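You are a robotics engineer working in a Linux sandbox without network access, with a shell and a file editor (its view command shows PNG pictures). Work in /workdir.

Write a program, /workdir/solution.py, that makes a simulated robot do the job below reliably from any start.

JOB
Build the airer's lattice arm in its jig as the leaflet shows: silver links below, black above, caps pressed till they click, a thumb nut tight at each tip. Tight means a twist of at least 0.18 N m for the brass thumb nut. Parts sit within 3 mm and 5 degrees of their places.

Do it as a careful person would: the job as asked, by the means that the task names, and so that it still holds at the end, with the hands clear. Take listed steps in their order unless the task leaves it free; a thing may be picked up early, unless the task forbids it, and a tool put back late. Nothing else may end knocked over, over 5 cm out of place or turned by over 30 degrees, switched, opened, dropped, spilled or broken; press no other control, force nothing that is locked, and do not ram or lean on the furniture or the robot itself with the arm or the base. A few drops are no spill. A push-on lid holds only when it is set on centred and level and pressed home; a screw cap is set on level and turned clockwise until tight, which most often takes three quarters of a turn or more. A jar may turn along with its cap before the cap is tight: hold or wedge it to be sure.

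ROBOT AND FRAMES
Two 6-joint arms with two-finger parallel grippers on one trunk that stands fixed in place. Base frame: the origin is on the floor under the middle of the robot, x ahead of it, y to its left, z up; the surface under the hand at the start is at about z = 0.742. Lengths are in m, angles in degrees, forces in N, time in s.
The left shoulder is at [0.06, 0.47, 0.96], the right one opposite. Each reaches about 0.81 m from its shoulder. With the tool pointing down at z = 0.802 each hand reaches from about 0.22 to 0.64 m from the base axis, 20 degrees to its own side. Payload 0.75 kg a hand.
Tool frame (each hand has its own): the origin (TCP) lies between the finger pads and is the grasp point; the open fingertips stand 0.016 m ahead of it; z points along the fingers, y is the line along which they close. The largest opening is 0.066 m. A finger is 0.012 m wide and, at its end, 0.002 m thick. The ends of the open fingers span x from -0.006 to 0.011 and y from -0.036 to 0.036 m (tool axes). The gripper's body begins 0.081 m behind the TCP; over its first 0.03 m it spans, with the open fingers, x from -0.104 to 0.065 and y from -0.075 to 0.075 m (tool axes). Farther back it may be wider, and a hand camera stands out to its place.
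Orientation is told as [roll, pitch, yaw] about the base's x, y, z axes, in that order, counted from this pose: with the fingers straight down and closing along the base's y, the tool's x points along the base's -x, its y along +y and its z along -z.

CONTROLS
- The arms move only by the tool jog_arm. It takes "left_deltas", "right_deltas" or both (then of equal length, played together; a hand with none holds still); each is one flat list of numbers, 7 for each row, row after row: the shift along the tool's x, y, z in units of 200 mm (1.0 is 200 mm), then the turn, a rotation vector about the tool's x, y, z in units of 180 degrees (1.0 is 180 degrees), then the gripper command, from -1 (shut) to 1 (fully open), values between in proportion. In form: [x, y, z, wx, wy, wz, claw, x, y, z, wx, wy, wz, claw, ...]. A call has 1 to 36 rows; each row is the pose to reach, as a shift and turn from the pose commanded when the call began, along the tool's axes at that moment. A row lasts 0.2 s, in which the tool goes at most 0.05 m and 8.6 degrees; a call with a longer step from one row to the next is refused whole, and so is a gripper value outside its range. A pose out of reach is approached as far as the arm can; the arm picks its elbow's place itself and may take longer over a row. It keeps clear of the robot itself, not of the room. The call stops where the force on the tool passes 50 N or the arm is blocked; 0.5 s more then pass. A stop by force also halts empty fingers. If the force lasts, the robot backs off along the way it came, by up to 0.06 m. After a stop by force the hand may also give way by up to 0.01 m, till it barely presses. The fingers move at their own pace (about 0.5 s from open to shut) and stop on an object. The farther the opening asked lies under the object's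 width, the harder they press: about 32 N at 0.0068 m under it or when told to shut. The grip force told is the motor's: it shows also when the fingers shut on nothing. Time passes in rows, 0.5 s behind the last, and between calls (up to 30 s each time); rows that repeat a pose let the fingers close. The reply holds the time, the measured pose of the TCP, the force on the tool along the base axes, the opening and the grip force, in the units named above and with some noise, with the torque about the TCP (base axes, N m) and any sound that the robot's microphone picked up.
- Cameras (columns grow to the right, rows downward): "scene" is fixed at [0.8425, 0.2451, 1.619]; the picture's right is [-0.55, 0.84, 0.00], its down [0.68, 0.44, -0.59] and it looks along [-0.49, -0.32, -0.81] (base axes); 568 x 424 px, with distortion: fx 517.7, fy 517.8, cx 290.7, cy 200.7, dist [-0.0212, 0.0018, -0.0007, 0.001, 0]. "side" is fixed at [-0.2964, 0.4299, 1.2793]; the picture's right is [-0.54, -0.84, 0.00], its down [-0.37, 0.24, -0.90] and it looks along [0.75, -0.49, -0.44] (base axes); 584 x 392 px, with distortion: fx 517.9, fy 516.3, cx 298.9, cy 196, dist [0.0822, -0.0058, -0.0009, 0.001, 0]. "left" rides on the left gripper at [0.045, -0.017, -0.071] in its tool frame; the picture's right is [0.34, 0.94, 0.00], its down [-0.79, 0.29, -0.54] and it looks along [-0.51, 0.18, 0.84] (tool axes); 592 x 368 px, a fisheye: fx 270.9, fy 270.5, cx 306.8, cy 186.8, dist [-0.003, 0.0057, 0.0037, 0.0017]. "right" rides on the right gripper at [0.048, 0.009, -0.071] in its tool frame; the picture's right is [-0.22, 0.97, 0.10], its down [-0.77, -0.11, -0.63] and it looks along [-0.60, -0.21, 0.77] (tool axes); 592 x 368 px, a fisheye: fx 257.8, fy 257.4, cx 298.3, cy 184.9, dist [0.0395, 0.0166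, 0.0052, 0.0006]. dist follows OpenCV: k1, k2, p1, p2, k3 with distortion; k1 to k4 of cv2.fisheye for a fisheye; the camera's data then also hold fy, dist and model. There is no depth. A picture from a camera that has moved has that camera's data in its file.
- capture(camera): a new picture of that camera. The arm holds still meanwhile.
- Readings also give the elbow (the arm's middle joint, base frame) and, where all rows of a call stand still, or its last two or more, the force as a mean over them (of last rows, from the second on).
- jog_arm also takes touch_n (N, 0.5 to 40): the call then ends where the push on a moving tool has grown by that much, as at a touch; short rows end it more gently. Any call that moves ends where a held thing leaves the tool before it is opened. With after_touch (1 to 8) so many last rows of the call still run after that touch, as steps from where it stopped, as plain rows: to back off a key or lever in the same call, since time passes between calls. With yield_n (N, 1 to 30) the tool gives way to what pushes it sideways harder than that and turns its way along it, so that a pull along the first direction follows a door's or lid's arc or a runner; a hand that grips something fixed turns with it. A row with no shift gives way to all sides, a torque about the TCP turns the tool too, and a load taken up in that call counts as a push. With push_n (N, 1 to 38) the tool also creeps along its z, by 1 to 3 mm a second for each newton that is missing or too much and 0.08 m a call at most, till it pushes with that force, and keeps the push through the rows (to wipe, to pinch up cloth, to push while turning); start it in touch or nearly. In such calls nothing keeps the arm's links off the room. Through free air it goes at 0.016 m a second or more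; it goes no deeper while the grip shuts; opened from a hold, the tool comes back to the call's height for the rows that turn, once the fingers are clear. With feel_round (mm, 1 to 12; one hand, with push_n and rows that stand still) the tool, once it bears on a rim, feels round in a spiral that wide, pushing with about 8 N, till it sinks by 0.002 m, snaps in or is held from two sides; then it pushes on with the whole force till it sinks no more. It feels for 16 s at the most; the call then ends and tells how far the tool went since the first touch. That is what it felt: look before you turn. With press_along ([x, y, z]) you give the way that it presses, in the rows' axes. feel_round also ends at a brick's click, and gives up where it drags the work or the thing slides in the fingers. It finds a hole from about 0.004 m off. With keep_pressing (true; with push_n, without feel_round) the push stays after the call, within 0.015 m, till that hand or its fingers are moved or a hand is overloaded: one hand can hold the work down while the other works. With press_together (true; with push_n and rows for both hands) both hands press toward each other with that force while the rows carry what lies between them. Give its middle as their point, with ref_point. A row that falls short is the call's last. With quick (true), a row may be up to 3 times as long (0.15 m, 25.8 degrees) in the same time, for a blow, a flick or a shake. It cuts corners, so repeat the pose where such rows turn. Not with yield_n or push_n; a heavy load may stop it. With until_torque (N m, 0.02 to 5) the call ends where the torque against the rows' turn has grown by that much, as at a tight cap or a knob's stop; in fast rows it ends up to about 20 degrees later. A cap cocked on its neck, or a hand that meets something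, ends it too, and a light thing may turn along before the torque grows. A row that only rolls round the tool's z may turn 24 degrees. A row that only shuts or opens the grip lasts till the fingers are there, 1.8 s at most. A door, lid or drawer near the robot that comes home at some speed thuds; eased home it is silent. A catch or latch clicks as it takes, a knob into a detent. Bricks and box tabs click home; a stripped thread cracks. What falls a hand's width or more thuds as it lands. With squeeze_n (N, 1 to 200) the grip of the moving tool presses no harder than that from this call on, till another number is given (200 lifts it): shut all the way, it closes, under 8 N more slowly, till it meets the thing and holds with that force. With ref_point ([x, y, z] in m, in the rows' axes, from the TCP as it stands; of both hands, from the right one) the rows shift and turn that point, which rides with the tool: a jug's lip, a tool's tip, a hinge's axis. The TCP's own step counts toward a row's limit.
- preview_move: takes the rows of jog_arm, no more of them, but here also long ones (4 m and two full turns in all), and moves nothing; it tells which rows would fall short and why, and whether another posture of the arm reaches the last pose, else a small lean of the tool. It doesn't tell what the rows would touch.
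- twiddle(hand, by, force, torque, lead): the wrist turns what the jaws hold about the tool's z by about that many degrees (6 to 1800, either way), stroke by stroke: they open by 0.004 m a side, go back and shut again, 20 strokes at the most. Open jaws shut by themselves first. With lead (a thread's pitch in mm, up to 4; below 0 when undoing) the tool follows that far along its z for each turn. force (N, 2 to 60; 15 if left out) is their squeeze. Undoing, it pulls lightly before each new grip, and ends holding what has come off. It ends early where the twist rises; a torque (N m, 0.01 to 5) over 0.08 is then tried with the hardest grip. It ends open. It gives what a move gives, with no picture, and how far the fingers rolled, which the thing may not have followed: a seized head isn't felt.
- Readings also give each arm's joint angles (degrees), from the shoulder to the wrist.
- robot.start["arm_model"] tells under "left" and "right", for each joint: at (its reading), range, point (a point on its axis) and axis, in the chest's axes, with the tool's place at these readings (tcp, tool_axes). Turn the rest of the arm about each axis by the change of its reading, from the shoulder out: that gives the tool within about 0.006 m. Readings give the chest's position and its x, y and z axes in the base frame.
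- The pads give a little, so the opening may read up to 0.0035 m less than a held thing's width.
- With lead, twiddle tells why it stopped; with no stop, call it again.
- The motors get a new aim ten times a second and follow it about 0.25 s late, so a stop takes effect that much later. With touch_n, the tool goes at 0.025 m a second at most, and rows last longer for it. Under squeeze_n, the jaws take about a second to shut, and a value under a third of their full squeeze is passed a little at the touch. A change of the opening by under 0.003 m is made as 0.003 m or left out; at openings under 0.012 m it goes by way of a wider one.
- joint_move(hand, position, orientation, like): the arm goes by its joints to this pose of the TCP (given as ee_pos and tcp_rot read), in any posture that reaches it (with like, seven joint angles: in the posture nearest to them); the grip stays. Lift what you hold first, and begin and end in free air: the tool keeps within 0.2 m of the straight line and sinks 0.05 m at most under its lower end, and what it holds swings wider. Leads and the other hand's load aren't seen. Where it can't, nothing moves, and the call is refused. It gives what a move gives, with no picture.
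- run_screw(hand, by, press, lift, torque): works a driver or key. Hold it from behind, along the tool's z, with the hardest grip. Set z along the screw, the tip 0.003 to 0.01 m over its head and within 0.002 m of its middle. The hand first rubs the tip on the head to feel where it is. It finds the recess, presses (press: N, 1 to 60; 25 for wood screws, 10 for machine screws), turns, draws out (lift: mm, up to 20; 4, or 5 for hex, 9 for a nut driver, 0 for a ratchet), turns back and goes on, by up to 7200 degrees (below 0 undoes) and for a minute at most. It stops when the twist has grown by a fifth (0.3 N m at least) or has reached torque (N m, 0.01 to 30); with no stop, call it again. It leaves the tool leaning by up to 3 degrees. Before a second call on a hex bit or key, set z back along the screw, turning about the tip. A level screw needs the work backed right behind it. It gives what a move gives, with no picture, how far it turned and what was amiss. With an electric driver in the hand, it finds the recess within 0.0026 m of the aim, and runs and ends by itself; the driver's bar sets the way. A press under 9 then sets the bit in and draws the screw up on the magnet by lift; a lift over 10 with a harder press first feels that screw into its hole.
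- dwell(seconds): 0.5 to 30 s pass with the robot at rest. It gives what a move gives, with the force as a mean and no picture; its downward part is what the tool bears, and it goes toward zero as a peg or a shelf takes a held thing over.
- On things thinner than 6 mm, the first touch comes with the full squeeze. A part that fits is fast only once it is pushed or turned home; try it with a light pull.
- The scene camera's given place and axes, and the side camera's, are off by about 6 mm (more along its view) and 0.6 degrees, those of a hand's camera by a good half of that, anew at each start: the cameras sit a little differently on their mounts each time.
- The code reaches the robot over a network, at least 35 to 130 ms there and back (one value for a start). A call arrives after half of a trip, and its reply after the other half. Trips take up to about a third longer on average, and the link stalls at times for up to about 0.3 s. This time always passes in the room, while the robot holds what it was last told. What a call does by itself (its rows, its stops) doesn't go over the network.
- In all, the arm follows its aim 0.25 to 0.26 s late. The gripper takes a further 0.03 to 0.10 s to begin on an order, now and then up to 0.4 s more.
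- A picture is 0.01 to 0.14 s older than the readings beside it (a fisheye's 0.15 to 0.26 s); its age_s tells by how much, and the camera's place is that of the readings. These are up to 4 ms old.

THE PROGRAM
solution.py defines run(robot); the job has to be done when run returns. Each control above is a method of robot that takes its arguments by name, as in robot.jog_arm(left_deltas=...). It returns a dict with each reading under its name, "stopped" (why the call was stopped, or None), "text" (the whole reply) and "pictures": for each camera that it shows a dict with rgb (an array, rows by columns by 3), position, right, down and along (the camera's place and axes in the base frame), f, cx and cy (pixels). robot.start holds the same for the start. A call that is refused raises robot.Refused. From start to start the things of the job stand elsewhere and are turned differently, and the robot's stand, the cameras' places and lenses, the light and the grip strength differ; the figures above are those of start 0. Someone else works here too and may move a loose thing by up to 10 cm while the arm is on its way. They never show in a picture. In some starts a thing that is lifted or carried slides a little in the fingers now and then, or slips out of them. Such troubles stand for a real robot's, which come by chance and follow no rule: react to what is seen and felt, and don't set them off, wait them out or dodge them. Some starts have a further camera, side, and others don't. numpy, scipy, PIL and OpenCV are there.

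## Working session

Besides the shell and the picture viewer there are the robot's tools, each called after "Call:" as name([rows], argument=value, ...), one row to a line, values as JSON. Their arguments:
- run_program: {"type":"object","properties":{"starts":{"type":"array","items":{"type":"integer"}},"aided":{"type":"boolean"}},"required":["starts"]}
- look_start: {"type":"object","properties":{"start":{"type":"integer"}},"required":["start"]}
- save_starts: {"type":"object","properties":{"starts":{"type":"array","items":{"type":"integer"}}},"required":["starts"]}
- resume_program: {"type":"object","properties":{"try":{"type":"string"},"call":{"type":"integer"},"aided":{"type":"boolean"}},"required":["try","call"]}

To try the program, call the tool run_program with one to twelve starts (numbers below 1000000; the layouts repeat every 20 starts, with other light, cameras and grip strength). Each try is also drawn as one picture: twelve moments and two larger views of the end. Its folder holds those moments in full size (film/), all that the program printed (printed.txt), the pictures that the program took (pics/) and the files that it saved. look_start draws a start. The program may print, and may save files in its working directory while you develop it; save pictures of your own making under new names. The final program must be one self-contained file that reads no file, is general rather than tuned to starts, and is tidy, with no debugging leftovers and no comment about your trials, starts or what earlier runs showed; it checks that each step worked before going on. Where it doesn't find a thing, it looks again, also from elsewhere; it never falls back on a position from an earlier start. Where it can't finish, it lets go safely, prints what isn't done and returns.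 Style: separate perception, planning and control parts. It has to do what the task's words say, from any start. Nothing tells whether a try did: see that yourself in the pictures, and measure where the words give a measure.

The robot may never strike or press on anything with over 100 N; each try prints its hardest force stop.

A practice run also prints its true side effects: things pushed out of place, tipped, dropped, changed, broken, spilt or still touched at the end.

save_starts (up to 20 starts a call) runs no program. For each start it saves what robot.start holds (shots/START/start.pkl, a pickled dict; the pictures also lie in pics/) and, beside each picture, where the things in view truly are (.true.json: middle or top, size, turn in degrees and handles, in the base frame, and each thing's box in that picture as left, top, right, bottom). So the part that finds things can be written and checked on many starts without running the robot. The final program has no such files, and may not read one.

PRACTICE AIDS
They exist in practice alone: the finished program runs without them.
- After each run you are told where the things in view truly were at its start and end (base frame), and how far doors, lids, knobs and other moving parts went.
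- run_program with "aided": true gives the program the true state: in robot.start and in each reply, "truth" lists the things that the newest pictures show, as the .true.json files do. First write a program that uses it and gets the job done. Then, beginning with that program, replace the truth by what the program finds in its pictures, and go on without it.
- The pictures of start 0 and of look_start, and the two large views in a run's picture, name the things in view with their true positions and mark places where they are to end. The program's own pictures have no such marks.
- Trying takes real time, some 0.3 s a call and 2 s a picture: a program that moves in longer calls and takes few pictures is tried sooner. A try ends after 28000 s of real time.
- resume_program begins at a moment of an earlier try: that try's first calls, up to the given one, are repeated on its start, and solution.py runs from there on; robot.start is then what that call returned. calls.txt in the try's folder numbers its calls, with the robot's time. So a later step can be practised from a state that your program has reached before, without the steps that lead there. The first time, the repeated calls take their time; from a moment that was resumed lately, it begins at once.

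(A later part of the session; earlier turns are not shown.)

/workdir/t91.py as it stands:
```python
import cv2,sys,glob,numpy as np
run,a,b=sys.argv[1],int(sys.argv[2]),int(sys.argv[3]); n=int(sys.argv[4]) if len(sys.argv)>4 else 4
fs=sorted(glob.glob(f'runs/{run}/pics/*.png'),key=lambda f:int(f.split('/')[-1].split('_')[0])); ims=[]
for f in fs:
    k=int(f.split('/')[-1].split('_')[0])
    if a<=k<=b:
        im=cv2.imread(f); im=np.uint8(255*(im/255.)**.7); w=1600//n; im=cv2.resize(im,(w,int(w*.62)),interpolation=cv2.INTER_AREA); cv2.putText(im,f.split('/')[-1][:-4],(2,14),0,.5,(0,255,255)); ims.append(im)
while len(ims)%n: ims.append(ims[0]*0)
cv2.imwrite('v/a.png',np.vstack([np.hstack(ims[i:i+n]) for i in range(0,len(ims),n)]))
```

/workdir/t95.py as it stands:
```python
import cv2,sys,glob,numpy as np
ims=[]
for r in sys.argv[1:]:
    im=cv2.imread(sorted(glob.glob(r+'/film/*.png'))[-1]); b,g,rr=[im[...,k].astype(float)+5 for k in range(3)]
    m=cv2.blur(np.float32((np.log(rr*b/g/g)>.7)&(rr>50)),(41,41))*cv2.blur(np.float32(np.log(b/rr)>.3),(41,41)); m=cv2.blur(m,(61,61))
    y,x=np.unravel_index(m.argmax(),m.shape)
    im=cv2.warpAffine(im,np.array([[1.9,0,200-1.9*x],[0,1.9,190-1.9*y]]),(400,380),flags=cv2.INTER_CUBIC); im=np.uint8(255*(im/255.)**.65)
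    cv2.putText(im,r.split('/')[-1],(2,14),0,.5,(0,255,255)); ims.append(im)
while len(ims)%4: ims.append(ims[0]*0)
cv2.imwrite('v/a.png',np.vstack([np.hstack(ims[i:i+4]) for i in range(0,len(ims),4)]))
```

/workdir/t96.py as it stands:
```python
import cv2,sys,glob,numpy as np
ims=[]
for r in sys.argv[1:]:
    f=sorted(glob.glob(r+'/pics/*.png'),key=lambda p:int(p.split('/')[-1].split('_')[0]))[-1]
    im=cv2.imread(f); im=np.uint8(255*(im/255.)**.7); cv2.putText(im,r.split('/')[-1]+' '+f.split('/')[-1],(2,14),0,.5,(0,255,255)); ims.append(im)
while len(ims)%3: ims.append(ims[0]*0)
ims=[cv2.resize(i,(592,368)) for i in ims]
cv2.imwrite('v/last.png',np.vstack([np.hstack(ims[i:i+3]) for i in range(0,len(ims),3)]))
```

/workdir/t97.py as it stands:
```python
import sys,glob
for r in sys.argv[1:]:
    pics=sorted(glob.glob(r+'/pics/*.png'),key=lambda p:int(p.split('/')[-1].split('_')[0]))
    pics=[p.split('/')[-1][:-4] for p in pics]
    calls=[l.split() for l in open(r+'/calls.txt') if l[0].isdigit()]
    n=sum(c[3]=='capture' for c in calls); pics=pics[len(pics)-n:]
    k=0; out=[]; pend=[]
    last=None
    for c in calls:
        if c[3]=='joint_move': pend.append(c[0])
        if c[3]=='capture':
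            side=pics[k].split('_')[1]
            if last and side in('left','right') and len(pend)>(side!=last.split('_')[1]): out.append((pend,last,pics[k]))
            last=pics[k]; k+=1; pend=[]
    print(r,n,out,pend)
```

Call:
run_program(starts=[81,82,83,84,85,86,87,88,89,90,91,92])

```text
start 81: the program ran to its end; ended at 1640 s after 1210 calls; force stops 0; side effects: none; picture: runs/049_start81/film.png
truly, at the start (base frame, m): long silver link middle [0.532, 0.322, 0.78], turned 112.0 degrees; long silver link middle [0.472, 0.324, 0.78], turned 109.0 degrees; short silver link middle [0.403, 0.317, 0.781], turned -90.0 degrees; short silver link middle [0.372, 0.309, 0.781], turned 94.0 degrees; long black link middle [0.554, -0.282, 0.775], turned -99.0 degrees; long black link middle [0.511, -0.289, 0.775], turned -103.0 degrees; short black link middle [0.462, -0.286, 0.775], turned -91.0 degrees; short black link middle [0.415, -0.288, 0.775], turned 119.0 degrees; red pivot cap middle [0.326, 0.091, 0.754], turned 100.0 degrees; red pivot cap middle [0.374, 0.059, 0.765], turned 123.0 degrees; red pivot cap middle [0.368, -0.048, 0.765], turned -152.0 degrees; red pivot cap middle [0.361, -0.086, 0.765], turned -93.0 degrees; red pivot cap middle [0.409, 0.129, 0.765], turned -113.0 degrees; red pivot cap middle [0.377, 0.023, 0.765], turned -8.0 degrees; brass thumb nut middle [0.357, 0.227, 0.765], turned 35.0 degrees; red pivot cap middle [0.414, -0.022, 0.765], turned 94.0 degrees
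truly, at the end (base frame, m): long silver link middle [0.522, -0.041, 0.786], turned 134.0 degrees; long silver link middle [0.514, 0.075, 0.786], turned 134.0 degrees; short silver link middle [0.503, -0.129, 0.787], turned 133.0 degrees; short silver link middle [0.532, 0.163, 0.787], turned -47.0 degrees; long black link middle [0.513, 0.075, 0.786], turned -126.0 degrees; long black link middle [0.521, -0.041, 0.786], turned -126.0 degrees; short black link middle [0.485, 0.161, 0.786], turned -126.0 degrees; short black link middle [0.552, -0.126, 0.786], turned 53.0 degrees; red pivot cap middle [0.462, 0.13, 0.795], turned -20.0 degrees; red pivot cap middle [0.514, 0.075, 0.795], turned 135.0 degrees; red pivot cap middle [0.522, -0.041, 0.795], turned -155.0 degrees; red pivot cap middle [0.574, -0.096, 0.795], turned -95.0 degrees; red pivot cap middle [0.558, 0.136, 0.795], turned -112.0 degrees; red pivot cap middle [0.566, 0.02, 0.795], turned 8.0 degrees; brass thumb nut middle [0.506, 0.191, 0.794], turned 38.0 degrees; red pivot cap middle [0.469, 0.014, 0.795], turned 94.0 degrees
The lattice arm is built: 8 links seated, 8 caps clicked, 2 thumb nuts tight.

start 82: the program ran to its end; ended at 2145 s after 1418 calls; force stops 0; side effects: none; picture: runs/049_start82/film.png
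truly, at the start (base frame, m): long silver link middle [0.468, 0.298, 0.781], turned 96.0 degrees; long silver link middle [0.418, 0.303, 0.781], turned 102.0 degrees; short silver link middle [0.377, 0.279, 0.782], turned -87.0 degrees; short silver link middle [0.327, 0.292, 0.782], turned -81.0 degrees; long black link middle [0.531, -0.292, 0.776], turned 97.0 degrees; long black link middle [0.482, -0.3, 0.776], turned -79.0 degrees; short black link middle [0.442, -0.3, 0.776], turned -73.0 degrees; short black link middle [0.386, -0.312, 0.776], turned -71.0 degrees; red pivot cap middle [0.281, 0.11, 0.754], turned 18.0 degrees; red pivot cap middle [0.327, -0.014, 0.766], turned 125.0 degrees; red pivot cap middle [0.304, -0.075, 0.754], turned -56.0 degrees; red pivot cap middle [0.312, -0.146, 0.754], turned -21.0 degrees; red pivot cap middle [0.331, 0.072, 0.766], turned 74.0 degrees; red pivot cap middle [0.351, -0.001, 0.766], turned 75.0 degrees; brass thumb nut middle [0.3, 0.191, 0.766], turned -30.0 degrees; red pivot cap middle [0.345, -0.036, 0.766], turned -73.0 degrees
truly, at the end (base frame, m): long silver link middle [0.486, -0.06, 0.787], turned 136.0 degrees; long silver link middle [0.472, 0.059, 0.787], turned 136.0 degrees; short silver link middle [0.488, 0.15, 0.789], turned -44.0 degrees; short silver link middle [0.47, -0.151, 0.789], turned 136.0 degrees; long black link middle [0.472, 0.059, 0.788], turned 57.0 degrees; long black link middle [0.486, -0.059, 0.788], turned -123.0 degrees; short black link middle [0.438, 0.146, 0.788], turned -125.0 degrees; short black link middle [0.52, -0.146, 0.788], turned 56.0 degrees; red pivot cap middle [0.515, 0.123, 0.797], turned -45.0 degrees; red pivot cap middle [0.528, 0.006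, 0.797], turned 75.0 degrees; red pivot cap middle [0.486, -0.06, 0.797], turned -44.0 degrees; red pivot cap middle [0.443, -0.124, 0.797], turned 6.0 degrees; red pivot cap middle [0.416, 0.113, 0.797], turned -3.0 degrees; red pivot cap middle [0.472, 0.059, 0.797], turned 133.0 degrees; brass thumb nut middle [0.46, 0.178, 0.796], turned 136.0 degrees; red pivot cap middle [0.43, -0.006, 0.797], turned -76.0 degrees
The lattice arm is built: 8 links seated, 8 caps clicked, 2 thumb nuts tight.

start 83: the program ran to its end; ended at 1722 s after 1263 calls; force stops 0; side effects: none; picture: runs/049_start83/film.png
truly, at the start (base frame, m): long silver link middle [0.525, 0.284, 0.769], turned 94.0 degrees; long silver link middle [0.479, 0.279, 0.769], turned 81.0 degrees; short silver link middle [0.434, 0.291, 0.77], turned 74.0 degrees; short silver link middle [0.366, 0.298, 0.77], turned -96.0 degrees; long black link middle [0.456, -0.334, 0.764], turned 67.0 degrees; long black link middle [0.403, -0.324, 0.764], turned 86.0 degrees; short black link middle [0.35, -0.321, 0.764], turned -76.0 degrees; short black link middle [0.309, -0.314, 0.764], turned -95.0 degrees; red pivot cap middle [0.32, 0.077, 0.755], turned -86.0 degrees; red pivot cap middle [0.296, 0.017, 0.755], turned -150.0 degrees; red pivot cap middle [0.291, -0.036, 0.755], turned 9.0 degrees; red pivot cap middle [0.261, -0.189, 0.744], turned 98.0 degrees; red pivot cap middle [0.38, 0.086, 0.755], turned 101.0 degrees; red pivot cap middle [0.351, 0.059, 0.755], turned -11.0 degrees; brass thumb nut middle [0.353, 0.128, 0.755], turned -86.0 degrees; red pivot cap middle [0.348, -0.094, 0.755], turned -150.0 degrees
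truly, at the end (base frame, m): long silver link middle [0.456, -0.077, 0.774], turned 124.0 degrees; long silver link middle [0.467, 0.034, 0.774], turned 124.0 degrees; short silver link middle [0.499, 0.113, 0.776], turned -57.0 degrees; short silver link middle [0.424, -0.156, 0.776], turned 123.0 degrees; long black link middle [0.467, 0.033, 0.775], turned 44.0 degrees; long black link middle [0.456, -0.076, 0.775], turned 44.0 degrees; short black link middle [0.471, -0.161, 0.775], turned -137.0 degrees; short black link middle [0.453, 0.118, 0.775], turned 43.0 degrees; red pivot cap middle [0.427, 0.093, 0.783], turned 1.0 degrees; red pivot cap middle [0.508, -0.026, 0.783], turned -179.0 degrees; red pivot cap middle [0.416, -0.017, 0.783], turned 5.0 degrees; red pivot cap middle [0.404, -0.126, 0.783], turned 139.0 degrees; red pivot cap middle [0.519, 0.083, 0.783], turned 116.0 degrees; red pivot cap middle [0.467, 0.034, 0.783], turned -11.0 degrees; brass thumb nut middle [0.479, 0.143, 0.782], turned 12.0 degrees; red pivot cap middle [0.456, -0.077, 0.783], turned -160.0 degrees
The lattice arm is built: 8 links seated, 8 caps clicked, 2 thumb nuts tight.

start 84: the program ran to its end; ended at 1526 s after 1118 calls; force stops 0; side effects: none; picture: runs/049_start84/film.png
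truly, at the start (base frame, m): long silver link middle [0.495, 0.276, 0.763], turned 111.0 degrees; long silver link middle [0.442, 0.289, 0.763], turned 102.0 degrees; short silver link middle [0.372, 0.281, 0.764], turned 96.0 degrees; short silver link middle [0.328, 0.273, 0.764], turned -104.0 degrees; long black link middle [0.528, -0.353, 0.758], turned -90.0 degrees; long black link middle [0.478, -0.355, 0.758], turned -92.0 degrees; short black link middle [0.43, -0.356, 0.758], turned -103.0 degrees; short black link middle [0.384, -0.359, 0.758], turned -108.0 degrees; red pivot cap middle [0.316, 0.102, 0.748], turned 18.0 degrees; red pivot cap middle [0.328, -0.033, 0.748], turned 159.0 degrees; red pivot cap middle [0.34, -0.076, 0.748], turned -8.0 degrees; red pivot cap middle [0.315, -0.181, 0.737], turned 113.0 degrees; red pivot cap middle [0.35, 0.088, 0.748], turned 104.0 degrees; red pivot cap middle [0.377, -0.035, 0.748], turned 83.0 degrees; brass thumb nut middle [0.354, 0.155, 0.748], turned -38.0 degrees; red pivot cap middle [0.371, -0.077, 0.748], turned -50.0 degrees
truly, at the end (base frame, m): long silver link middle [0.49, -0.095, 0.769], turned 134.0 degrees; long silver link middle [0.482, 0.021, 0.769], turned 134.0 degrees; short silver link middle [0.501, 0.109, 0.77], turned -47.0 degrees; short silver link middle [0.472, -0.183, 0.77], turned 133.0 degrees; long black link middle [0.482, 0.021, 0.769], turned -126.0 degrees; long black link middle [0.49, -0.095, 0.769], turned -126.0 degrees; short black link middle [0.452, 0.106, 0.769], turned -127.0 degrees; short black link middle [0.52, -0.18, 0.769], turned -127.0 degrees; red pivot cap middle [0.527, 0.081, 0.778], turned 34.0 degrees; red pivot cap middle [0.482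, 0.021, 0.778], turned -171.0 degrees; red pivot cap middle [0.438, -0.04, 0.778], turned -23.0 degrees; red pivot cap middle [0.543, -0.149, 0.778], turned 159.0 degrees; red pivot cap middle [0.43, 0.076, 0.778], turned 45.0 degrees; red pivot cap middle [0.535, -0.033, 0.778], turned 82.0 degrees; brass thumb nut middle [0.475, 0.136, 0.777], turned -64.0 degrees; red pivot cap middle [0.49, -0.095, 0.778], turned -51.0 degrees
The lattice arm is built: 8 links seated, 8 caps clicked, 2 thumb nuts tight.

start 85: the program ran to its end; ended at 1651 s after 1202 calls; force stops 0; side effects: none; picture: runs/049_start85/film.png
truly, at the start (base frame, m): long silver link middle [0.546, 0.312, 0.778], turned -102.0 degrees; long silver link middle [0.495, 0.325, 0.778], turned -117.0 degrees; short silver link middle [0.457, 0.327, 0.779], turned 63.0 degrees; short silver link middle [0.415, 0.327, 0.779], turned -112.0 degrees; long black link middle [0.503, -0.286, 0.773], turned -95.0 degrees; long black link middle [0.456, -0.287, 0.773], turned 86.0 degrees; short black link middle [0.411, -0.284, 0.773], turned 89.0 degrees; short black link middle [0.361, -0.276, 0.773], turned 90.0 degrees; red pivot cap middle [0.361, 0.101, 0.763], turned 120.0 degrees; red pivot cap middle [0.371, 0.058, 0.763], turned 75.0 degrees; red pivot cap middle [0.387, 0.023, 0.763], turned -26.0 degrees; red pivot cap middle [0.344, -0.113, 0.763], turned -137.0 degrees; red pivot cap middle [0.421, 0.112, 0.763], turned -164.0 degrees; red pivot cap middle [0.421, 0.062, 0.763], turned -31.0 degrees; brass thumb nut middle [0.418, 0.247, 0.763], turned -160.0 degrees; red pivot cap middle [0.409, -0.018, 0.763], turned -2.0 degrees
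truly, at the end (base frame, m): long silver link middle [0.504, -0.039, 0.783], turned 125.0 degrees; long silver link middle [0.514, 0.072, 0.783], turned 125.0 degrees; short silver link middle [0.544, 0.153, 0.784], turned -56.0 degrees; short silver link middle [0.473, -0.12, 0.784], turned 124.0 degrees; long black link middle [0.514, 0.072, 0.783], turned -135.0 degrees; long black link middle [0.504, -0.039, 0.783], turned 45.0 degrees; short black link middle [0.52, -0.125, 0.783], turned 44.0 degrees; short black link middle [0.497, 0.157, 0.783], turned -135.0 degrees; red pivot cap middle [0.472, 0.132, 0.792], turned -148.0 degrees; red pivot cap middle [0.555, 0.013, 0.792], turned 75.0 degrees; red pivot cap middle [0.463, 0.02, 0.792], turned -25.0 degrees; red pivot cap middle [0.453, -0.09, 0.792], turned -152.0 degrees; red pivot cap middle [0.564, 0.123, 0.792], turned -152.0 degrees; red pivot cap middle [0.514, 0.072, 0.792], turned -15.0 degrees; brass thumb nut middle [0.524, 0.183, 0.791], turned -135.0 degrees; red pivot cap middle [0.504, -0.039, 0.792], turned -19.0 degrees
The lattice arm is built: 8 links seated, 8 caps clicked, 2 thumb nuts tight.

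start 86: the program ran to its end; ended at 1588 s after 1182 calls; force stops 0; side effects: none; picture: runs/049_start86/film.png
truly, at the start (base frame, m): long silver link middle [0.464, 0.303, 0.772], turned 97.0 degrees; long silver link middle [0.393, 0.316, 0.772], turned 87.0 degrees; short silver link middle [0.358, 0.304, 0.773], turned -84.0 degrees; short silver link middle [0.321, 0.305, 0.773], turned 107.0 degrees; long black link middle [0.522, -0.313, 0.767], turned -76.0 degrees; long black link middle [0.471, -0.322, 0.767], turned -87.0 degrees; short black link middle [0.425, -0.329, 0.767], turned 107.0 degrees; short black link middle [0.378, -0.334, 0.767], turned -62.0 degrees; red pivot cap middle [0.268, 0.105, 0.747], turned -19.0 degrees; red pivot cap middle [0.282, -0.026, 0.747], turned -178.0 degrees; red pivot cap middle [0.329, -0.074, 0.758], turned -12.0 degrees; red pivot cap middle [0.339, -0.107, 0.758], turned -48.0 degrees; red pivot cap middle [0.34, 0.07, 0.758], turned -55.0 degrees; red pivot cap middle [0.327, -0.005, 0.758], turned -153.0 degrees; brass thumb nut middle [0.304, 0.158, 0.758], turned 5.0 degrees; red pivot cap middle [0.365, -0.06, 0.758], turned -50.0 degrees
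truly, at the end (base frame, m): long silver link middle [0.458, 0.051, 0.777], turned -44.0 degrees; long silver link middle [0.47, -0.058, 0.777], turned 136.0 degrees; short silver link middle [0.456, -0.141, 0.779], turned 135.0 degrees; short silver link middle [0.472, 0.134, 0.779], turned -45.0 degrees; long black link middle [0.47, -0.058, 0.778], turned -124.0 degrees; long black link middle [0.458, 0.05, 0.778], turned -124.0 degrees; short black link middle [0.427, 0.13, 0.778], turned -124.0 degrees; short black link middle [0.502, -0.138, 0.778], turned 56.0 degrees; red pivot cap middle [0.498, 0.109, 0.786], turned -20.0 degrees; red pivot cap middle [0.509, 0.001, 0.786], turned 154.0 degrees; red pivot cap middle [0.47, -0.058, 0.786], turned -10.0 degrees; red pivot cap middle [0.521, -0.108, 0.786], turned -50.0 degrees; red pivot cap middle [0.407, 0.1, 0.786], turned -130.0 degrees; red pivot cap middle [0.458, 0.051, 0.786], turned -140.0 degrees; brass thumb nut middle [0.447, 0.159, 0.785], turned -84.0 degrees; red pivot cap middle [0.419, -0.009, 0.786], turned -53.0 degrees
The lattice arm is built: 8 links seated, 8 caps clicked, 2 thumb nuts tight.

start 87: the program ran to its end; ended at 1612 s after 1188 calls; force stops 0; side effects: none; picture: runs/049_start87/film.png
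truly, at the start (base frame, m): long silver link middle [0.504, 0.37, 0.767], turned 83.0 degrees; long silver link middle [0.451, 0.369, 0.767], turned 90.0 degrees; short silver link middle [0.393, 0.353, 0.768], turned 100.0 degrees; short silver link middle [0.35, 0.36, 0.768], turned 90.0 degrees; long black link middle [0.493, -0.236, 0.761], turned -84.0 degrees; long black link middle [0.445, -0.232, 0.761], turned -85.0 degrees; short black link middle [0.398, -0.229, 0.761], turned -60.0 degrees; short black link middle [0.353, -0.235, 0.761], turned 112.0 degrees; red pivot cap middle [0.298, 0.218, 0.741], turned -132.0 degrees; red pivot cap middle [0.313, 0.139, 0.752], turned -145.0 degrees; red pivot cap middle [0.295, 0.051, 0.741], turned -78.0 degrees; red pivot cap middle [0.347, -0.096, 0.752], turned -20.0 degrees; red pivot cap middle [0.363, 0.226, 0.752], turned -175.0 degrees; red pivot cap middle [0.375, 0.127, 0.752], turned -29.0 degrees; brass thumb nut middle [0.322, 0.255, 0.752], turned -117.0 degrees; red pivot cap middle [0.35, 0.014, 0.752], turned 111.0 degrees
truly, at the end (base frame, m): long silver link middle [0.472, 0.124, 0.774], turned 130.0 degrees; long silver link middle [0.471, 0.003, 0.774], turned 129.0 degrees; short silver link middle [0.445, -0.087, 0.775], turned 129.0 degrees; short silver link middle [0.497, 0.214, 0.775], turned -51.0 degrees; long black link middle [0.471, 0.124, 0.774], turned -130.0 degrees; long black link middle [0.471, 0.003, 0.774], turned -130.0 degrees; short black link middle [0.495, -0.088, 0.774], turned -132.0 degrees; short black link middle [0.446, 0.214, 0.774], turned -130.0 degrees; red pivot cap middle [0.421, 0.184, 0.783], turned -130.0 degrees; red pivot cap middle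 [0.472, 0.124, 0.783], turned -40.0 degrees; red pivot cap middle [0.421, 0.064, 0.783], turned 161.0 degrees; red pivot cap middle [0.42, -0.056, 0.783], turned -39.0 degrees; red pivot cap middle [0.522, 0.183, 0.783], turned -87.0 degrees; red pivot cap middle [0.522, 0.063, 0.783], turned -28.0 degrees; brass thumb nut middle [0.472, 0.244, 0.782], turned 122.0 degrees; red pivot cap middle [0.471, 0.003, 0.783], turned 96.0 degrees
The lattice arm is built: 8 links seated, 8 caps clicked, 2 thumb nuts tight.

start 88: the program ran to its end; ended at 1756 s after 1210 calls; force stops 0; side effects: none; picture: runs/049_start88/film.png
truly, at the start (base frame, m): long silver link middle [0.471, 0.304, 0.772], turned 103.0 degrees; long silver link middle [0.42, 0.285, 0.772], turned 100.0 degrees; short silver link middle [0.371, 0.279, 0.773], turned 90.0 degrees; short silver link middle [0.339, 0.282, 0.773], turned -89.0 degrees; long black link middle [0.549, -0.29, 0.767], turned -86.0 degrees; long black link middle [0.499, -0.3, 0.767], turned 90.0 degrees; short black link middle [0.448, -0.308, 0.767], turned 72.0 degrees; short black link middle [0.394, -0.315, 0.767], turned -107.0 degrees; red pivot cap middle [0.295, 0.044, 0.747], turned -154.0 degrees; red pivot cap middle [0.307, 0.008, 0.747], turned -4.0 degrees; red pivot cap middle [0.381, -0.072, 0.758], turned 160.0 degrees; red pivot cap middle [0.31, -0.067, 0.747], turned -173.0 degrees; red pivot cap middle [0.382, 0.08, 0.758], turned -177.0 degrees; red pivot cap middle [0.367, -0.013, 0.758], turned 110.0 degrees; brass thumb nut middle [0.313, 0.115, 0.758], turned 48.0 degrees; red pivot cap middle [0.363, -0.049, 0.758], turned 124.0 degrees
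truly, at the end (base frame, m): long silver link middle [0.496, -0.059, 0.778], turned 136.0 degrees; long silver link middle [0.483, 0.053, 0.778], turned 136.0 degrees; short silver link middle [0.497, 0.138, 0.779], turned -44.0 degrees; short silver link middle [0.482, -0.144, 0.779], turned 136.0 degrees; long black link middle [0.483, 0.052, 0.779], turned -123.0 degrees; long black link middle [0.496, -0.058, 0.779], turned 57.0 degrees; short black link middle [0.451, 0.133, 0.778], turned 55.0 degrees; short black link middle [0.529, -0.139, 0.778], turned -124.0 degrees; red pivot cap middle [0.43, 0.103, 0.787], turned 82.0 degrees; red pivot cap middle [0.483, 0.053, 0.787], turned -47.0 degrees; red pivot cap middle [0.549, -0.109, 0.787], turned 158.0 degrees; red pivot cap middle [0.496, -0.059, 0.787], turned -155.0 degrees; red pivot cap middle [0.523, 0.112, 0.787], turned 152.0 degrees; red pivot cap middle [0.536, 0.003, 0.787], turned 109.0 degrees; brass thumb nut middle [0.471, 0.163, 0.786], turned -117.0 degrees; red pivot cap middle [0.443, -0.008, 0.787], turned 122.0 degrees
The lattice arm is built: 8 links seated, 8 caps clicked, 2 thumb nuts tight.

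start 89: the program ran to its end; ended at 2027 s after 1517 calls; force stops 0; side effects: none; picture: runs/049_start89/film.png
truly, at the start (base frame, m): long silver link middle [0.514, 0.27, 0.765], turned -100.0 degrees; long silver link middle [0.465, 0.269, 0.765], turned 66.0 degrees; short silver link middle [0.409, 0.283, 0.766], turned -95.0 degrees; short silver link middle [0.37, 0.29, 0.766], turned 75.0 degrees; long black link middle [0.448, -0.327, 0.76], turned 77.0 degrees; long black link middle [0.405, -0.323, 0.76], turned -99.0 degrees; short black link middle [0.355, -0.313, 0.76], turned -103.0 degrees; short black link middle [0.312, -0.313, 0.76], turned 65.0 degrees; red pivot cap middle [0.32, 0.1, 0.752], turned 85.0 degrees; red pivot cap middle [0.298, -0.021, 0.752], turned -72.0 degrees; red pivot cap middle [0.331, -0.078, 0.752], turned -52.0 degrees; red pivot cap middle [0.295, -0.135, 0.752], turned -156.0 degrees; red pivot cap middle [0.337, 0.051, 0.752], turned 179.0 degrees; red pivot cap middle [0.337, 0.014, 0.752], turned 49.0 degrees; brass thumb nut middle [0.324, 0.168, 0.751], turned 21.0 degrees; red pivot cap middle [0.353, -0.025, 0.752], turned -148.0 degrees
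truly, at the end (base frame, m): long silver link middle [0.45, -0.078, 0.772], turned -55.0 degrees; long silver link middle [0.461, 0.035, 0.772], turned -55.0 degrees; short silver link middle [0.42, -0.161, 0.773], turned 124.0 degrees; short silver link middle [0.492, 0.118, 0.773], turned -56.0 degrees; long black link middle [0.451, -0.078, 0.772], turned -135.0 degrees; long black link middle [0.46, 0.035, 0.772], turned -135.0 degrees; short black link middle [0.444, 0.122, 0.772], turned 44.0 degrees; short black link middle [0.467, -0.165, 0.772], turned 45.0 degrees; red pivot cap middle [0.513, 0.087, 0.781], turned 36.0 degrees; red pivot cap middle [0.408, -0.017, 0.781], turned -73.0 degrees; red pivot cap middle [0.45, -0.078, 0.781], turned -63.0 degrees; red pivot cap middle [0.399, -0.13, 0.781], turned -169.0 degrees; red pivot cap middle [0.418, 0.096, 0.781], turned -90.0 degrees; red pivot cap middle [0.461, 0.035, 0.781], turned 65.0 degrees; brass thumb nut middle [0.471, 0.148, 0.78], turned -53.0 degrees; red pivot cap middle [0.503, -0.026, 0.781], turned -148.0 degrees
The lattice arm is built: 8 links seated, 8 caps clicked, 2 thumb nuts tight.

start 90: the program ran to its end; ended at 1732 s after 1259 calls; force stops 0; side effects: none; picture: runs/049_start90/film.png
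truly, at the start (base frame, m): long silver link middle [0.463, 0.318, 0.78], turned -90.0 degrees; long silver link middle [0.428, 0.33, 0.78], turned 92.0 degrees; short silver link middle [0.394, 0.334, 0.782], turned 96.0 degrees; short silver link middle [0.35, 0.326, 0.782], turned -77.0 degrees; long black link middle [0.499, -0.288, 0.776], turned -82.0 degrees; long black link middle [0.449, -0.286, 0.776], turned -83.0 degrees; short black link middle [0.394, -0.291, 0.776], turned 107.0 degrees; short black link middle [0.346, -0.289, 0.776], turned 87.0 degrees; red pivot cap middle [0.312, 0.102, 0.766], turned 16.0 degrees; red pivot cap middle [0.307, 0.059, 0.766], turned 115.0 degrees; red pivot cap middle [0.302, 0.022, 0.766], turned 53.0 degrees; red pivot cap middle [0.312, -0.155, 0.766], turned 70.0 degrees; red pivot cap middle [0.344, 0.112, 0.766], turned 173.0 degrees; red pivot cap middle [0.341, 0.067, 0.766], turned 160.0 degrees; brass thumb nut middle [0.326, 0.205, 0.766], turned 119.0 degrees; red pivot cap middle [0.346, -0.063, 0.766], turned 120.0 degrees
truly, at the end (base frame, m): long silver link middle [0.462, 0.077, 0.785], turned 131.0 degrees; long silver link middle [0.465, -0.034, 0.785], turned 131.0 degrees; short silver link middle [0.483, 0.16, 0.787], turned -49.0 degrees; short silver link middle [0.444, -0.116, 0.787], turned 131.0 degrees; long black link middle [0.462, 0.077, 0.786], turned -129.0 degrees; long black link middle [0.465, -0.033, 0.786], turned -128.0 degrees; short black link middle [0.49, -0.116, 0.786], turned 50.0 degrees; short black link middle [0.437, 0.16, 0.786], turned -129.0 degrees; red pivot cap middle [0.414, 0.131, 0.794], turned 121.0 degrees; red pivot cap middle [0.51, 0.023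, 0.794], turned 134.0 degrees; red pivot cap middle [0.418, 0.02, 0.794], turned 39.0 degrees; red pivot cap middle [0.421, -0.089, 0.794], turned 61.0 degrees; red pivot cap middle [0.507, 0.133, 0.794], turned 140.0 degrees; red pivot cap middle [0.462, 0.077, 0.794], turned 176.0 degrees; brass thumb nut middle [0.46, 0.187, 0.793], turned 60.0 degrees; red pivot cap middle [0.465, -0.034, 0.794], turned 120.0 degrees
The lattice arm is built: 8 links seated, 8 caps clicked, 2 thumb nuts tight.

start 91: the program ran to its end; ended at 1896 s after 1458 calls; force stops 0; side effects: none; picture: runs/049_start91/film.png
truly, at the start (base frame, m): long silver link middle [0.452, 0.222, 0.777], turned 87.0 degrees; long silver link middle [0.405, 0.217, 0.777], turned 89.0 degrees; short silver link middle [0.372, 0.227, 0.778], turned 88.0 degrees; short silver link middle [0.34, 0.223, 0.778], turned 84.0 degrees; long black link middle [0.448, -0.386, 0.772], turned 75.0 degrees; long black link middle [0.408, -0.383, 0.772], turned -108.0 degrees; short black link middle [0.361, -0.382, 0.772], turned -88.0 degrees; short black link middle [0.308, -0.378, 0.772], turned 98.0 degrees; red pivot cap middle [0.279, -0.009, 0.763], turned 169.0 degrees; red pivot cap middle [0.301, -0.024, 0.763], turned -132.0 degrees; red pivot cap middle [0.266, -0.108, 0.751], turned -1.0 degrees; red pivot cap middle [0.259, -0.143, 0.751], turned 83.0 degrees; red pivot cap middle [0.337, -0.001, 0.763], turned 67.0 degrees; red pivot cap middle [0.342, -0.034, 0.763], turned 8.0 degrees; brass thumb nut middle [0.271, 0.128, 0.756], turned 148.0 degrees; red pivot cap middle [0.345, -0.078, 0.763], turned 65.0 degrees
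truly, at the end (base frame, m): long silver link middle [0.436, -0.135, 0.782], turned 128.0 degrees; long silver link middle [0.44, -0.026, 0.782], turned 128.0 degrees; short silver link middle [0.41, -0.215, 0.783], turned 127.0 degrees; short silver link middle [0.466, 0.055, 0.783], turned -53.0 degrees; long black link middle [0.44, -0.026, 0.782], turned 48.0 degrees; long black link middle [0.436, -0.134, 0.782], turned -132.0 degrees; short black link middle [0.42, 0.056, 0.782], turned -132.0 degrees; short black link middle [0.456, -0.217, 0.782], turned 47.0 degrees; red pivot cap middle [0.396, 0.03, 0.79], turned 106.0 degrees; red pivot cap middle [0.44, -0.026, 0.79], turned -162.0 degrees; red pivot cap middle [0.389, -0.187, 0.79], turned 42.0 degrees; red pivot cap middle [0.436, -0.135, 0.79], turned 126.0 degrees; red pivot cap middle [0.487, 0.026, 0.79], turned 51.0 degrees; red pivot cap middle [0.484, -0.082, 0.79], turned -14.0 degrees; brass thumb nut middle [0.444, 0.083, 0.79], turned 160.0 degrees; red pivot cap middle [0.393, -0.079, 0.79], turned 51.0 degrees
The lattice arm is built: 8 links seated, 8 caps clicked, 2 thumb nuts tight.

start 92: the program ran to its end; ended at 1855 s after 1263 calls; force stops 0; side effects: none; picture: runs/049_start92/film.png
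truly, at the start (base frame, m): long silver link middle [0.453, 0.332, 0.774], turned 97.0 degrees; long silver link middle [0.395, 0.327, 0.774], turned -89.0 degrees; short silver link middle [0.348, 0.322, 0.776], turned -65.0 degrees; short silver link middle [0.3, 0.317, 0.776], turned 96.0 degrees; long black link middle [0.503, -0.288, 0.769], turned -93.0 degrees; long black link middle [0.455, -0.294, 0.769], turned 100.0 degrees; short black link middle [0.414, -0.296, 0.769], turned 84.0 degrees; short black link middle [0.366, -0.299, 0.769], turned -81.0 degrees; red pivot cap middle [0.267, 0.067, 0.75], turned 94.0 degrees; red pivot cap middle [0.305, 0.068, 0.76], turned 90.0 degrees; red pivot cap middle [0.274, -0.055, 0.749], turned 74.0 degrees; red pivot cap middle [0.348, -0.114, 0.76], turned 135.0 degrees; red pivot cap middle [0.335, 0.118, 0.76], turned -163.0 degrees; red pivot cap middle [0.329, 0.045, 0.76], turned 28.0 degrees; brass thumb nut middle [0.323, 0.18, 0.76], turned -173.0 degrees; red pivot cap middle [0.34, -0.001, 0.76], turned 118.0 degrees
truly, at the end (base frame, m): long silver link middle [0.458, -0.043, 0.782], turned 135.0 degrees; long silver link middle [0.446, 0.081, 0.782], turned -44.0 degrees; short silver link middle [0.442, -0.139, 0.784], turned 135.0 degrees; short silver link middle [0.463, 0.177, 0.784], turned -45.0 degrees; long black link middle [0.446, 0.081, 0.783], turned -125.0 degrees; long black link middle [0.459, -0.043, 0.783], turned 56.0 degrees; short black link middle [0.411, 0.172, 0.783], turned 54.0 degrees; short black link middle [0.493, -0.134, 0.783], turned -124.0 degrees; red pivot cap middle [0.387, 0.138, 0.792], turned -118.0 degrees; red pivot cap middle [0.446, 0.081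, 0.792], turned 13.0 degrees; red pivot cap middle [0.458, -0.043, 0.792], turned 39.0 degrees; red pivot cap middle [0.413, -0.11, 0.792], turned 133.0 degrees; red pivot cap middle [0.492, 0.148, 0.792], turned -59.0 degrees; red pivot cap middle [0.504, 0.024, 0.792], turned 43.0 degrees; brass thumb nut middle [0.434, 0.205, 0.791], turned -171.0 degrees; red pivot cap middle [0.4, 0.014, 0.792], turned 102.0 degrees
The lattice arm is built: 8 links seated, 8 caps clicked, 2 thumb nuts tight.
```

```bash
cd /workdir && python t97.py runs/049_*; python t96.py runs/049_*; python t95.py runs/049_* && cp v/a.png v/e1.png; for s in 82 89 91; do echo $s $(ls runs/049_start$s/pics/*.png | sed 's/.*\///; s/.png//; s/_left/L/; s/_right/R/' | sort -n | tr '\n' ' '); done
```

```text
runs/049_start81 131 [] []
runs/049_start82 174 [(['903'], '954_left', '963_left')] []
runs/049_start83 134 [] []
runs/049_start84 126 [] []
runs/049_start85 132 [] []
runs/049_start86 130 [] []
runs/049_start87 130 [] []
runs/049_start88 138 [] []
runs/049_start89 159 [(['252'], '283_right', '292_right')] []
runs/049_start90 139 [] []
runs/049_start91 156 [] []
runs/049_start92 147 [] []
82 000L 000R 000_scene 000_side 006_scene 007_side 011L 014L 017L 019L 022L 025L 030R 033R 036R 038R 041R 044R 047R 050R 055L 059L 062L 069L 074L 104L 109R 114L 118L 132L 137L 168L 173R 178L 182L 189L 193L 208L 211L 217R 220R 229R 233R 253R 256R 260L 263L 271L 275L 295L 297L 302R 305R 313R 317R 352R 356L 360R 365R 371R 375R 395R 399L 404R 408R 414R 418R 432R 434R 438L 441L 452L 456L 483L 485L 489R 493R 500R 505R 527R 529R 534L 538L 545L 549L 591L 595L 603L 608L 645L 650L 655L 659L 688R 692R 698R 700R 702R 706L 711R 715R 721R 725R 755R 760R 766R 770R 804R 809R 815R 819R 860R 864R 871R 875R 902R 906R 911R 915R 944L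 948L 954L 963L 965L 968L 971L 974L 978L 998L 1004L 1019R 1021R 1025L 1029R 1035R 1038R 1040R 1044L 1048R 1054R 1056R 1058R 1062L 1068R 1073R 1081R 1085R 1096R 1100L 1102L 1104L 1107L 1115L 1120L 1134L 1144L 1155L 1165L 1175L 1185L 1201L 1234L 1266L 1278L 1289R 1293R 1302R 1306R 1324R 1334R 1347R 1366R 1378R 1391R 1404R 1432R 1460R 1472R
89 000L 000R 000_scene 000_side 006_scene 007_side 011L 013L 017L 019L 022L 025L 030R 033R 036R 038R 041R 044R 047R 050R 055L 059L 063L 069L 074L 085L 106L 111R 116L 119L 128L 133L 144L 149R 154L 158L 167L 171L 184L 187L 191R 195R 205R 211R 227R 229R 233L 239L 244L 249L 265L 268L 272R 276R 283R 292R 294R 298R 300R 304R 310R 315R 342R 347L 351R 355R 362R 366R 391R 408R 444R 459R 494R 496R 500R 502R 506R 516R 520R 540R 561R 579R 599R 648R 650R 654R 658R 663R 670R 676R 705R 720R 725L 730R 734R 739R 743R 762R 792R 796L 801R 805R 810R 814R 834R 836R 841L 845L 852L 856L 879L 882L 888L 892L 917L 921L 928L 932L 970R 973R 982R 986R 1015R 1018R 1024R 1028R 1046R 1067R 1095R 1099R 1105R 1109R 1131R 1136R 1142R 1146R 1173R 1176R 1182R 1186R 1213L 1217L 1222L 1226L 1246L 1258L 1268L 1277L 1310L 1338L 1370L 1388R 1393R 1404R 1408R 1432R 1444R 1454R 1466R 1494R 1523R 1556R 1563R
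91 000L 000R 000_scene 000_side 006_scene 007_side 011L 013L 017L 019L 022L 025L 030R 033R 036R 038R 041R 044R 047R 051R 054R 057R 062L 065L 070R 075L 077L 081L 087L 092L 125L 130R 134L 141L 151L 156L 169L 184L 206L 211R 215L 220L 225L 229L 243L 247L 252R 256R 262R 266R 285R 287R 292L 295L 301L 306L 322L 327R 329R 333R 341R 346R 370R 387R 408R 420R 459R 461R 464R 467R 471R 477R 481R 510R 514L 518R 522R 531R 535R 563R 565R 567R 572R 582R 586R 600R 626R 630L 635R 639R 655R 659R 686R 688R 692L 695L 701L 706L 719L 758L 762L 772L 776L 804R 807R 813R 817R 849R 852R 858R 862R 876R 905R 908R 916R 920R 944R 949R 963R 967R 993R 998R 1007R 1011R 1048R 1052R 1060R 1064R 1096L 1099L 1105L 1109L 1124L 1126L 1130R 1135L 1138L 1146L 1150L 1167L 1187L 1202L 1219L 1229L 1242L 1272L 1303L 1323L 1341R 1345R 1355R 1359R 1388R 1401R 1415R 1426R 1437R 1466R 1494R 1506R
```

View /workdir/v/e1.png

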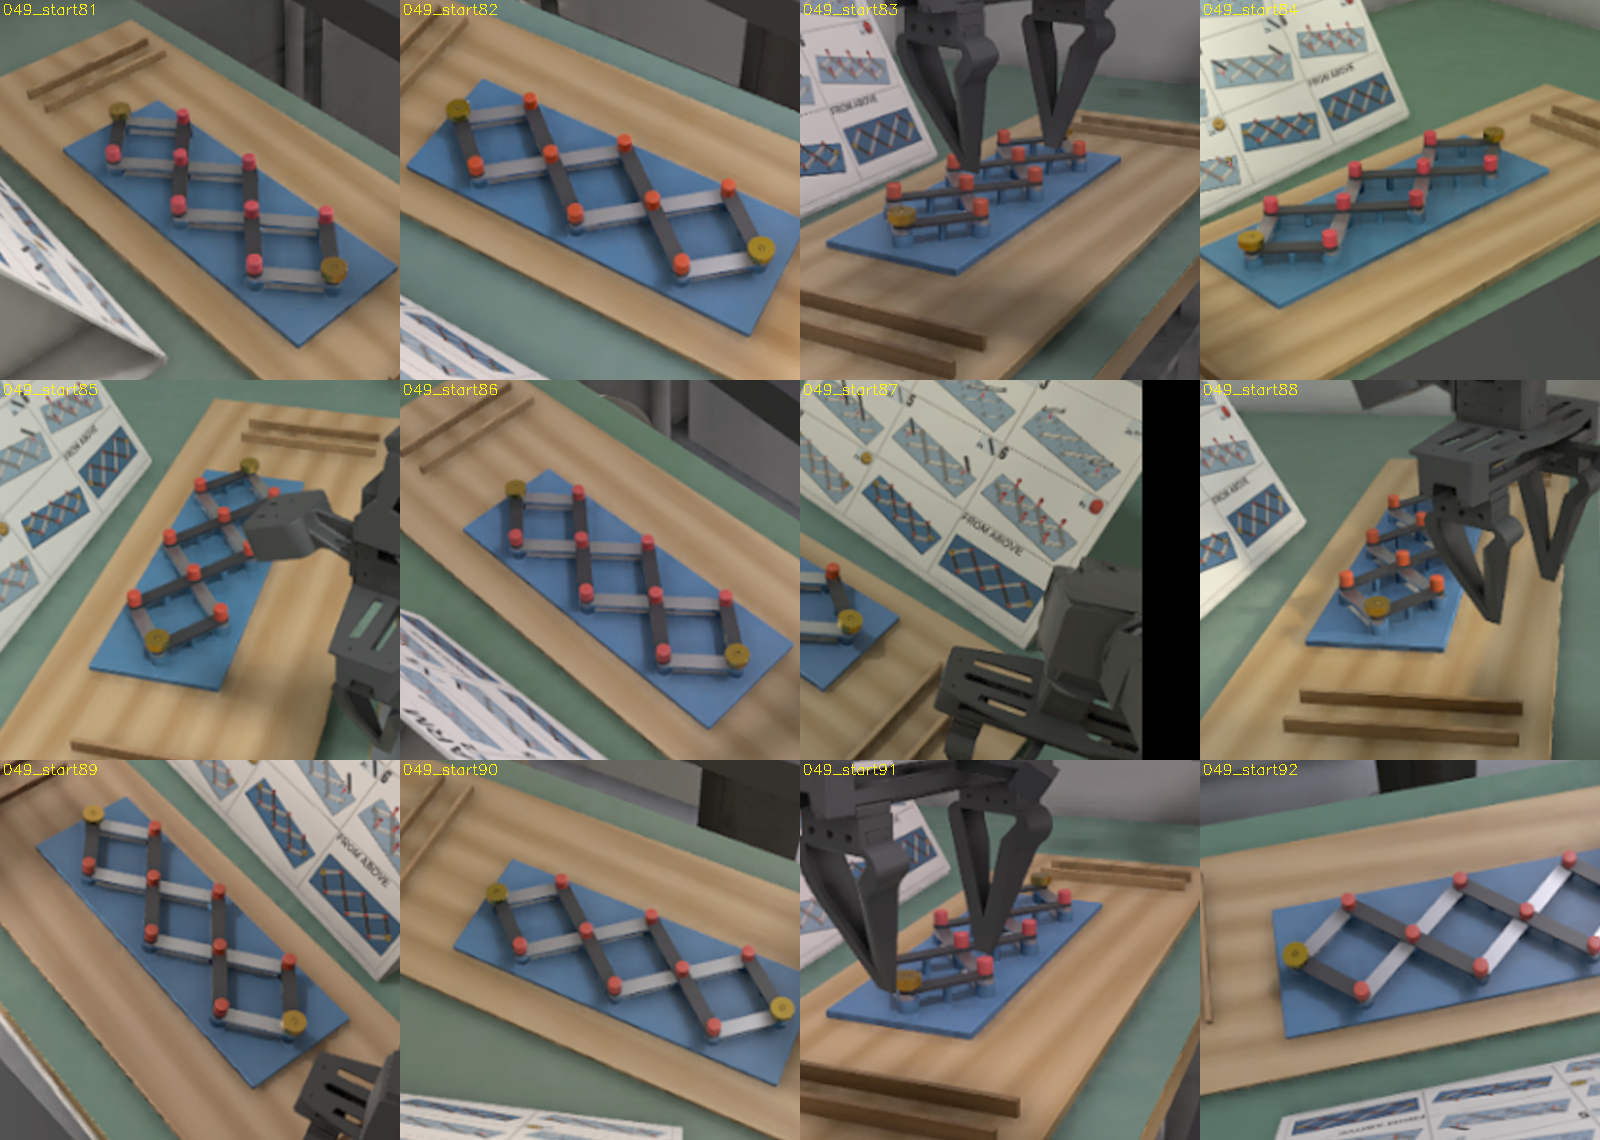

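View /workdir/v/last.png

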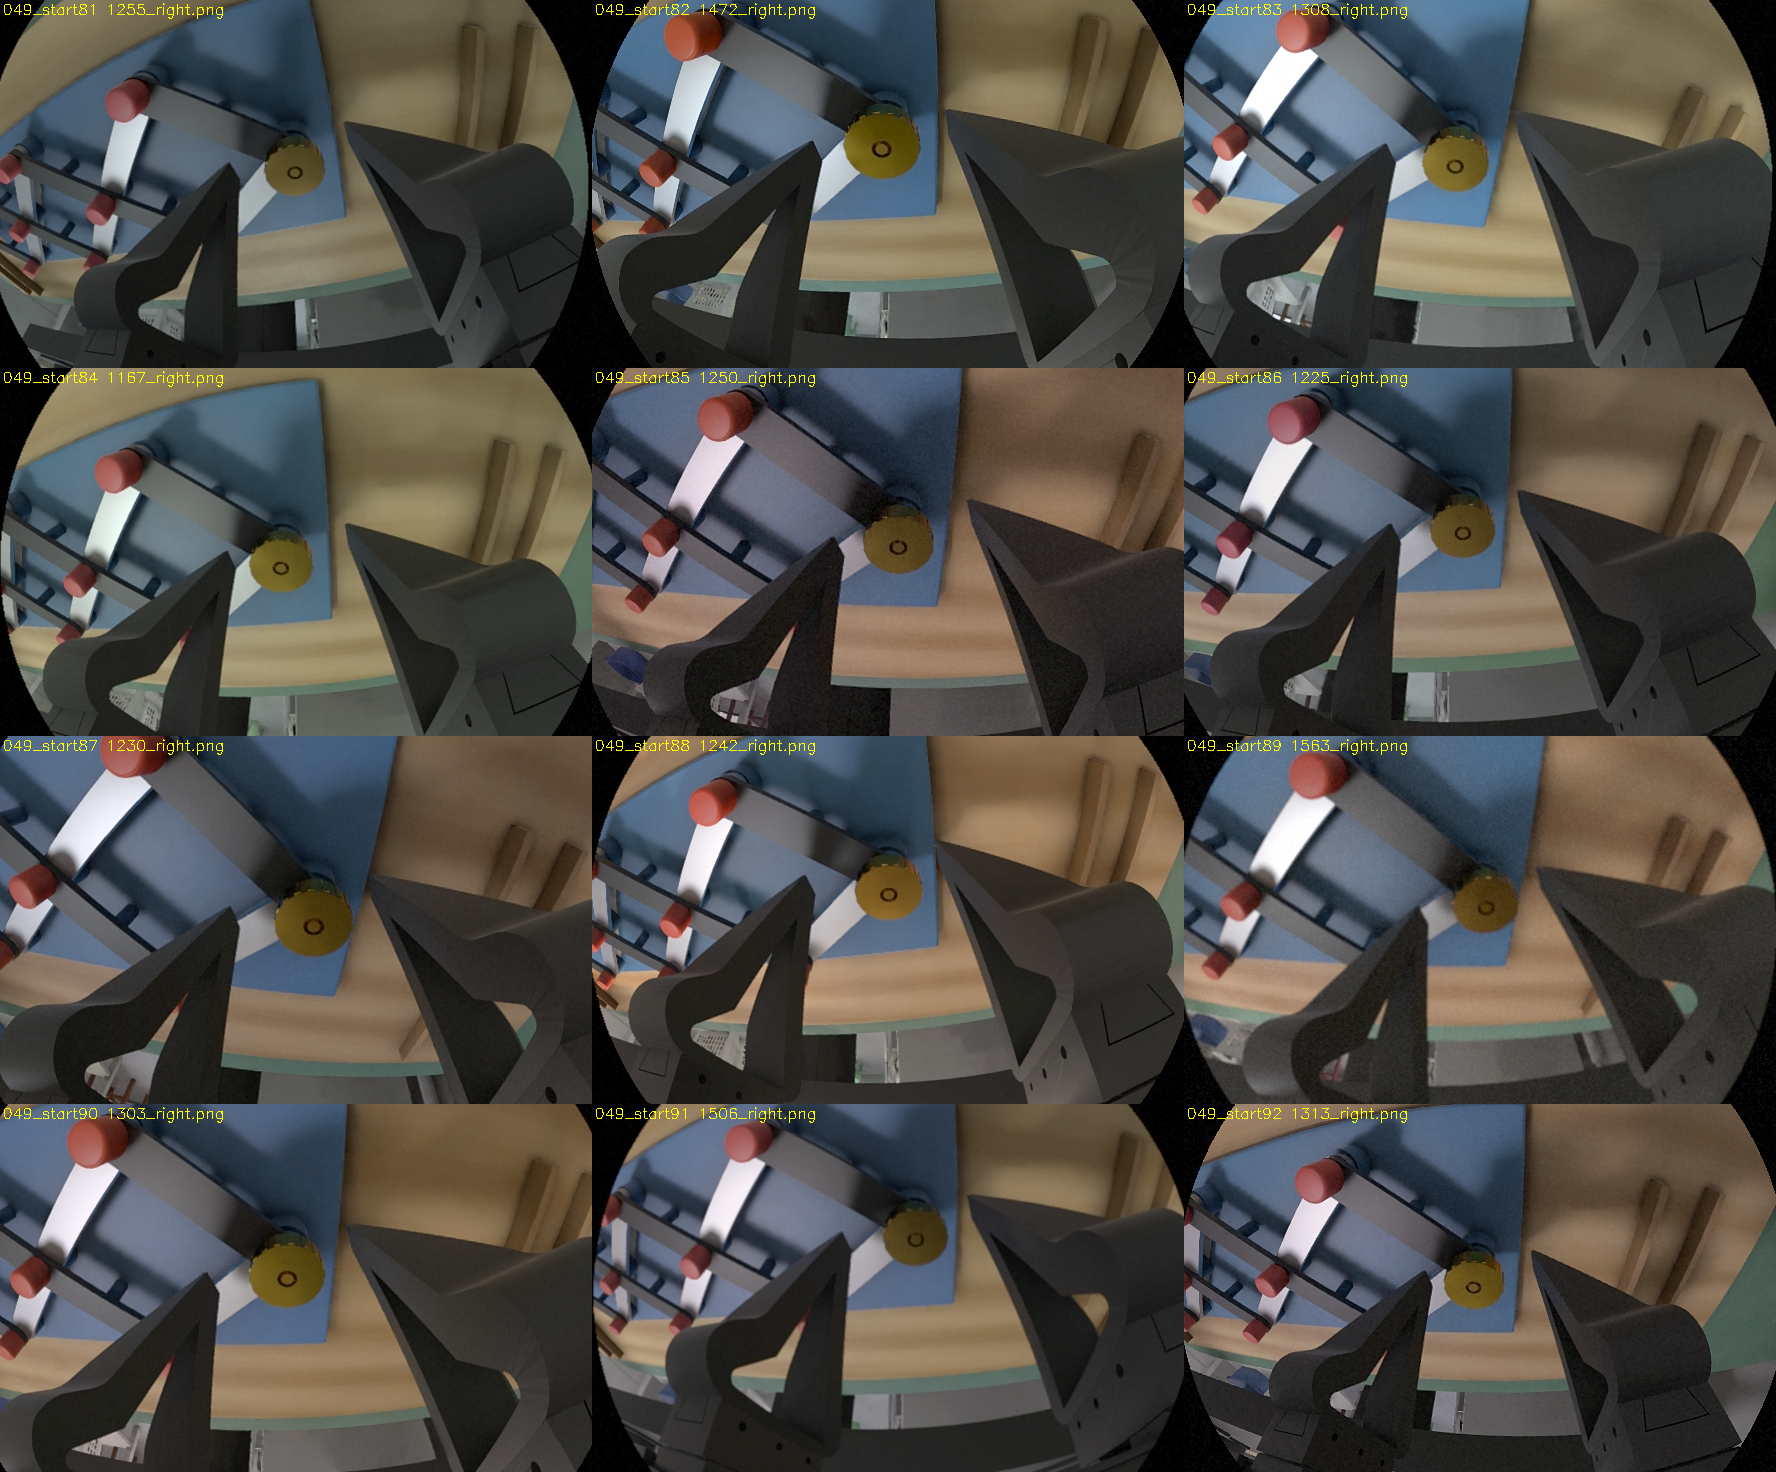

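```bash
cd /workdir && python t91.py 049_start82 940 1140 6 && cp v/a.png v/s82.png && python t91.py 049_start89 270 730 6 && cp v/a.png v/s89.png
```

```text
(no output)
```

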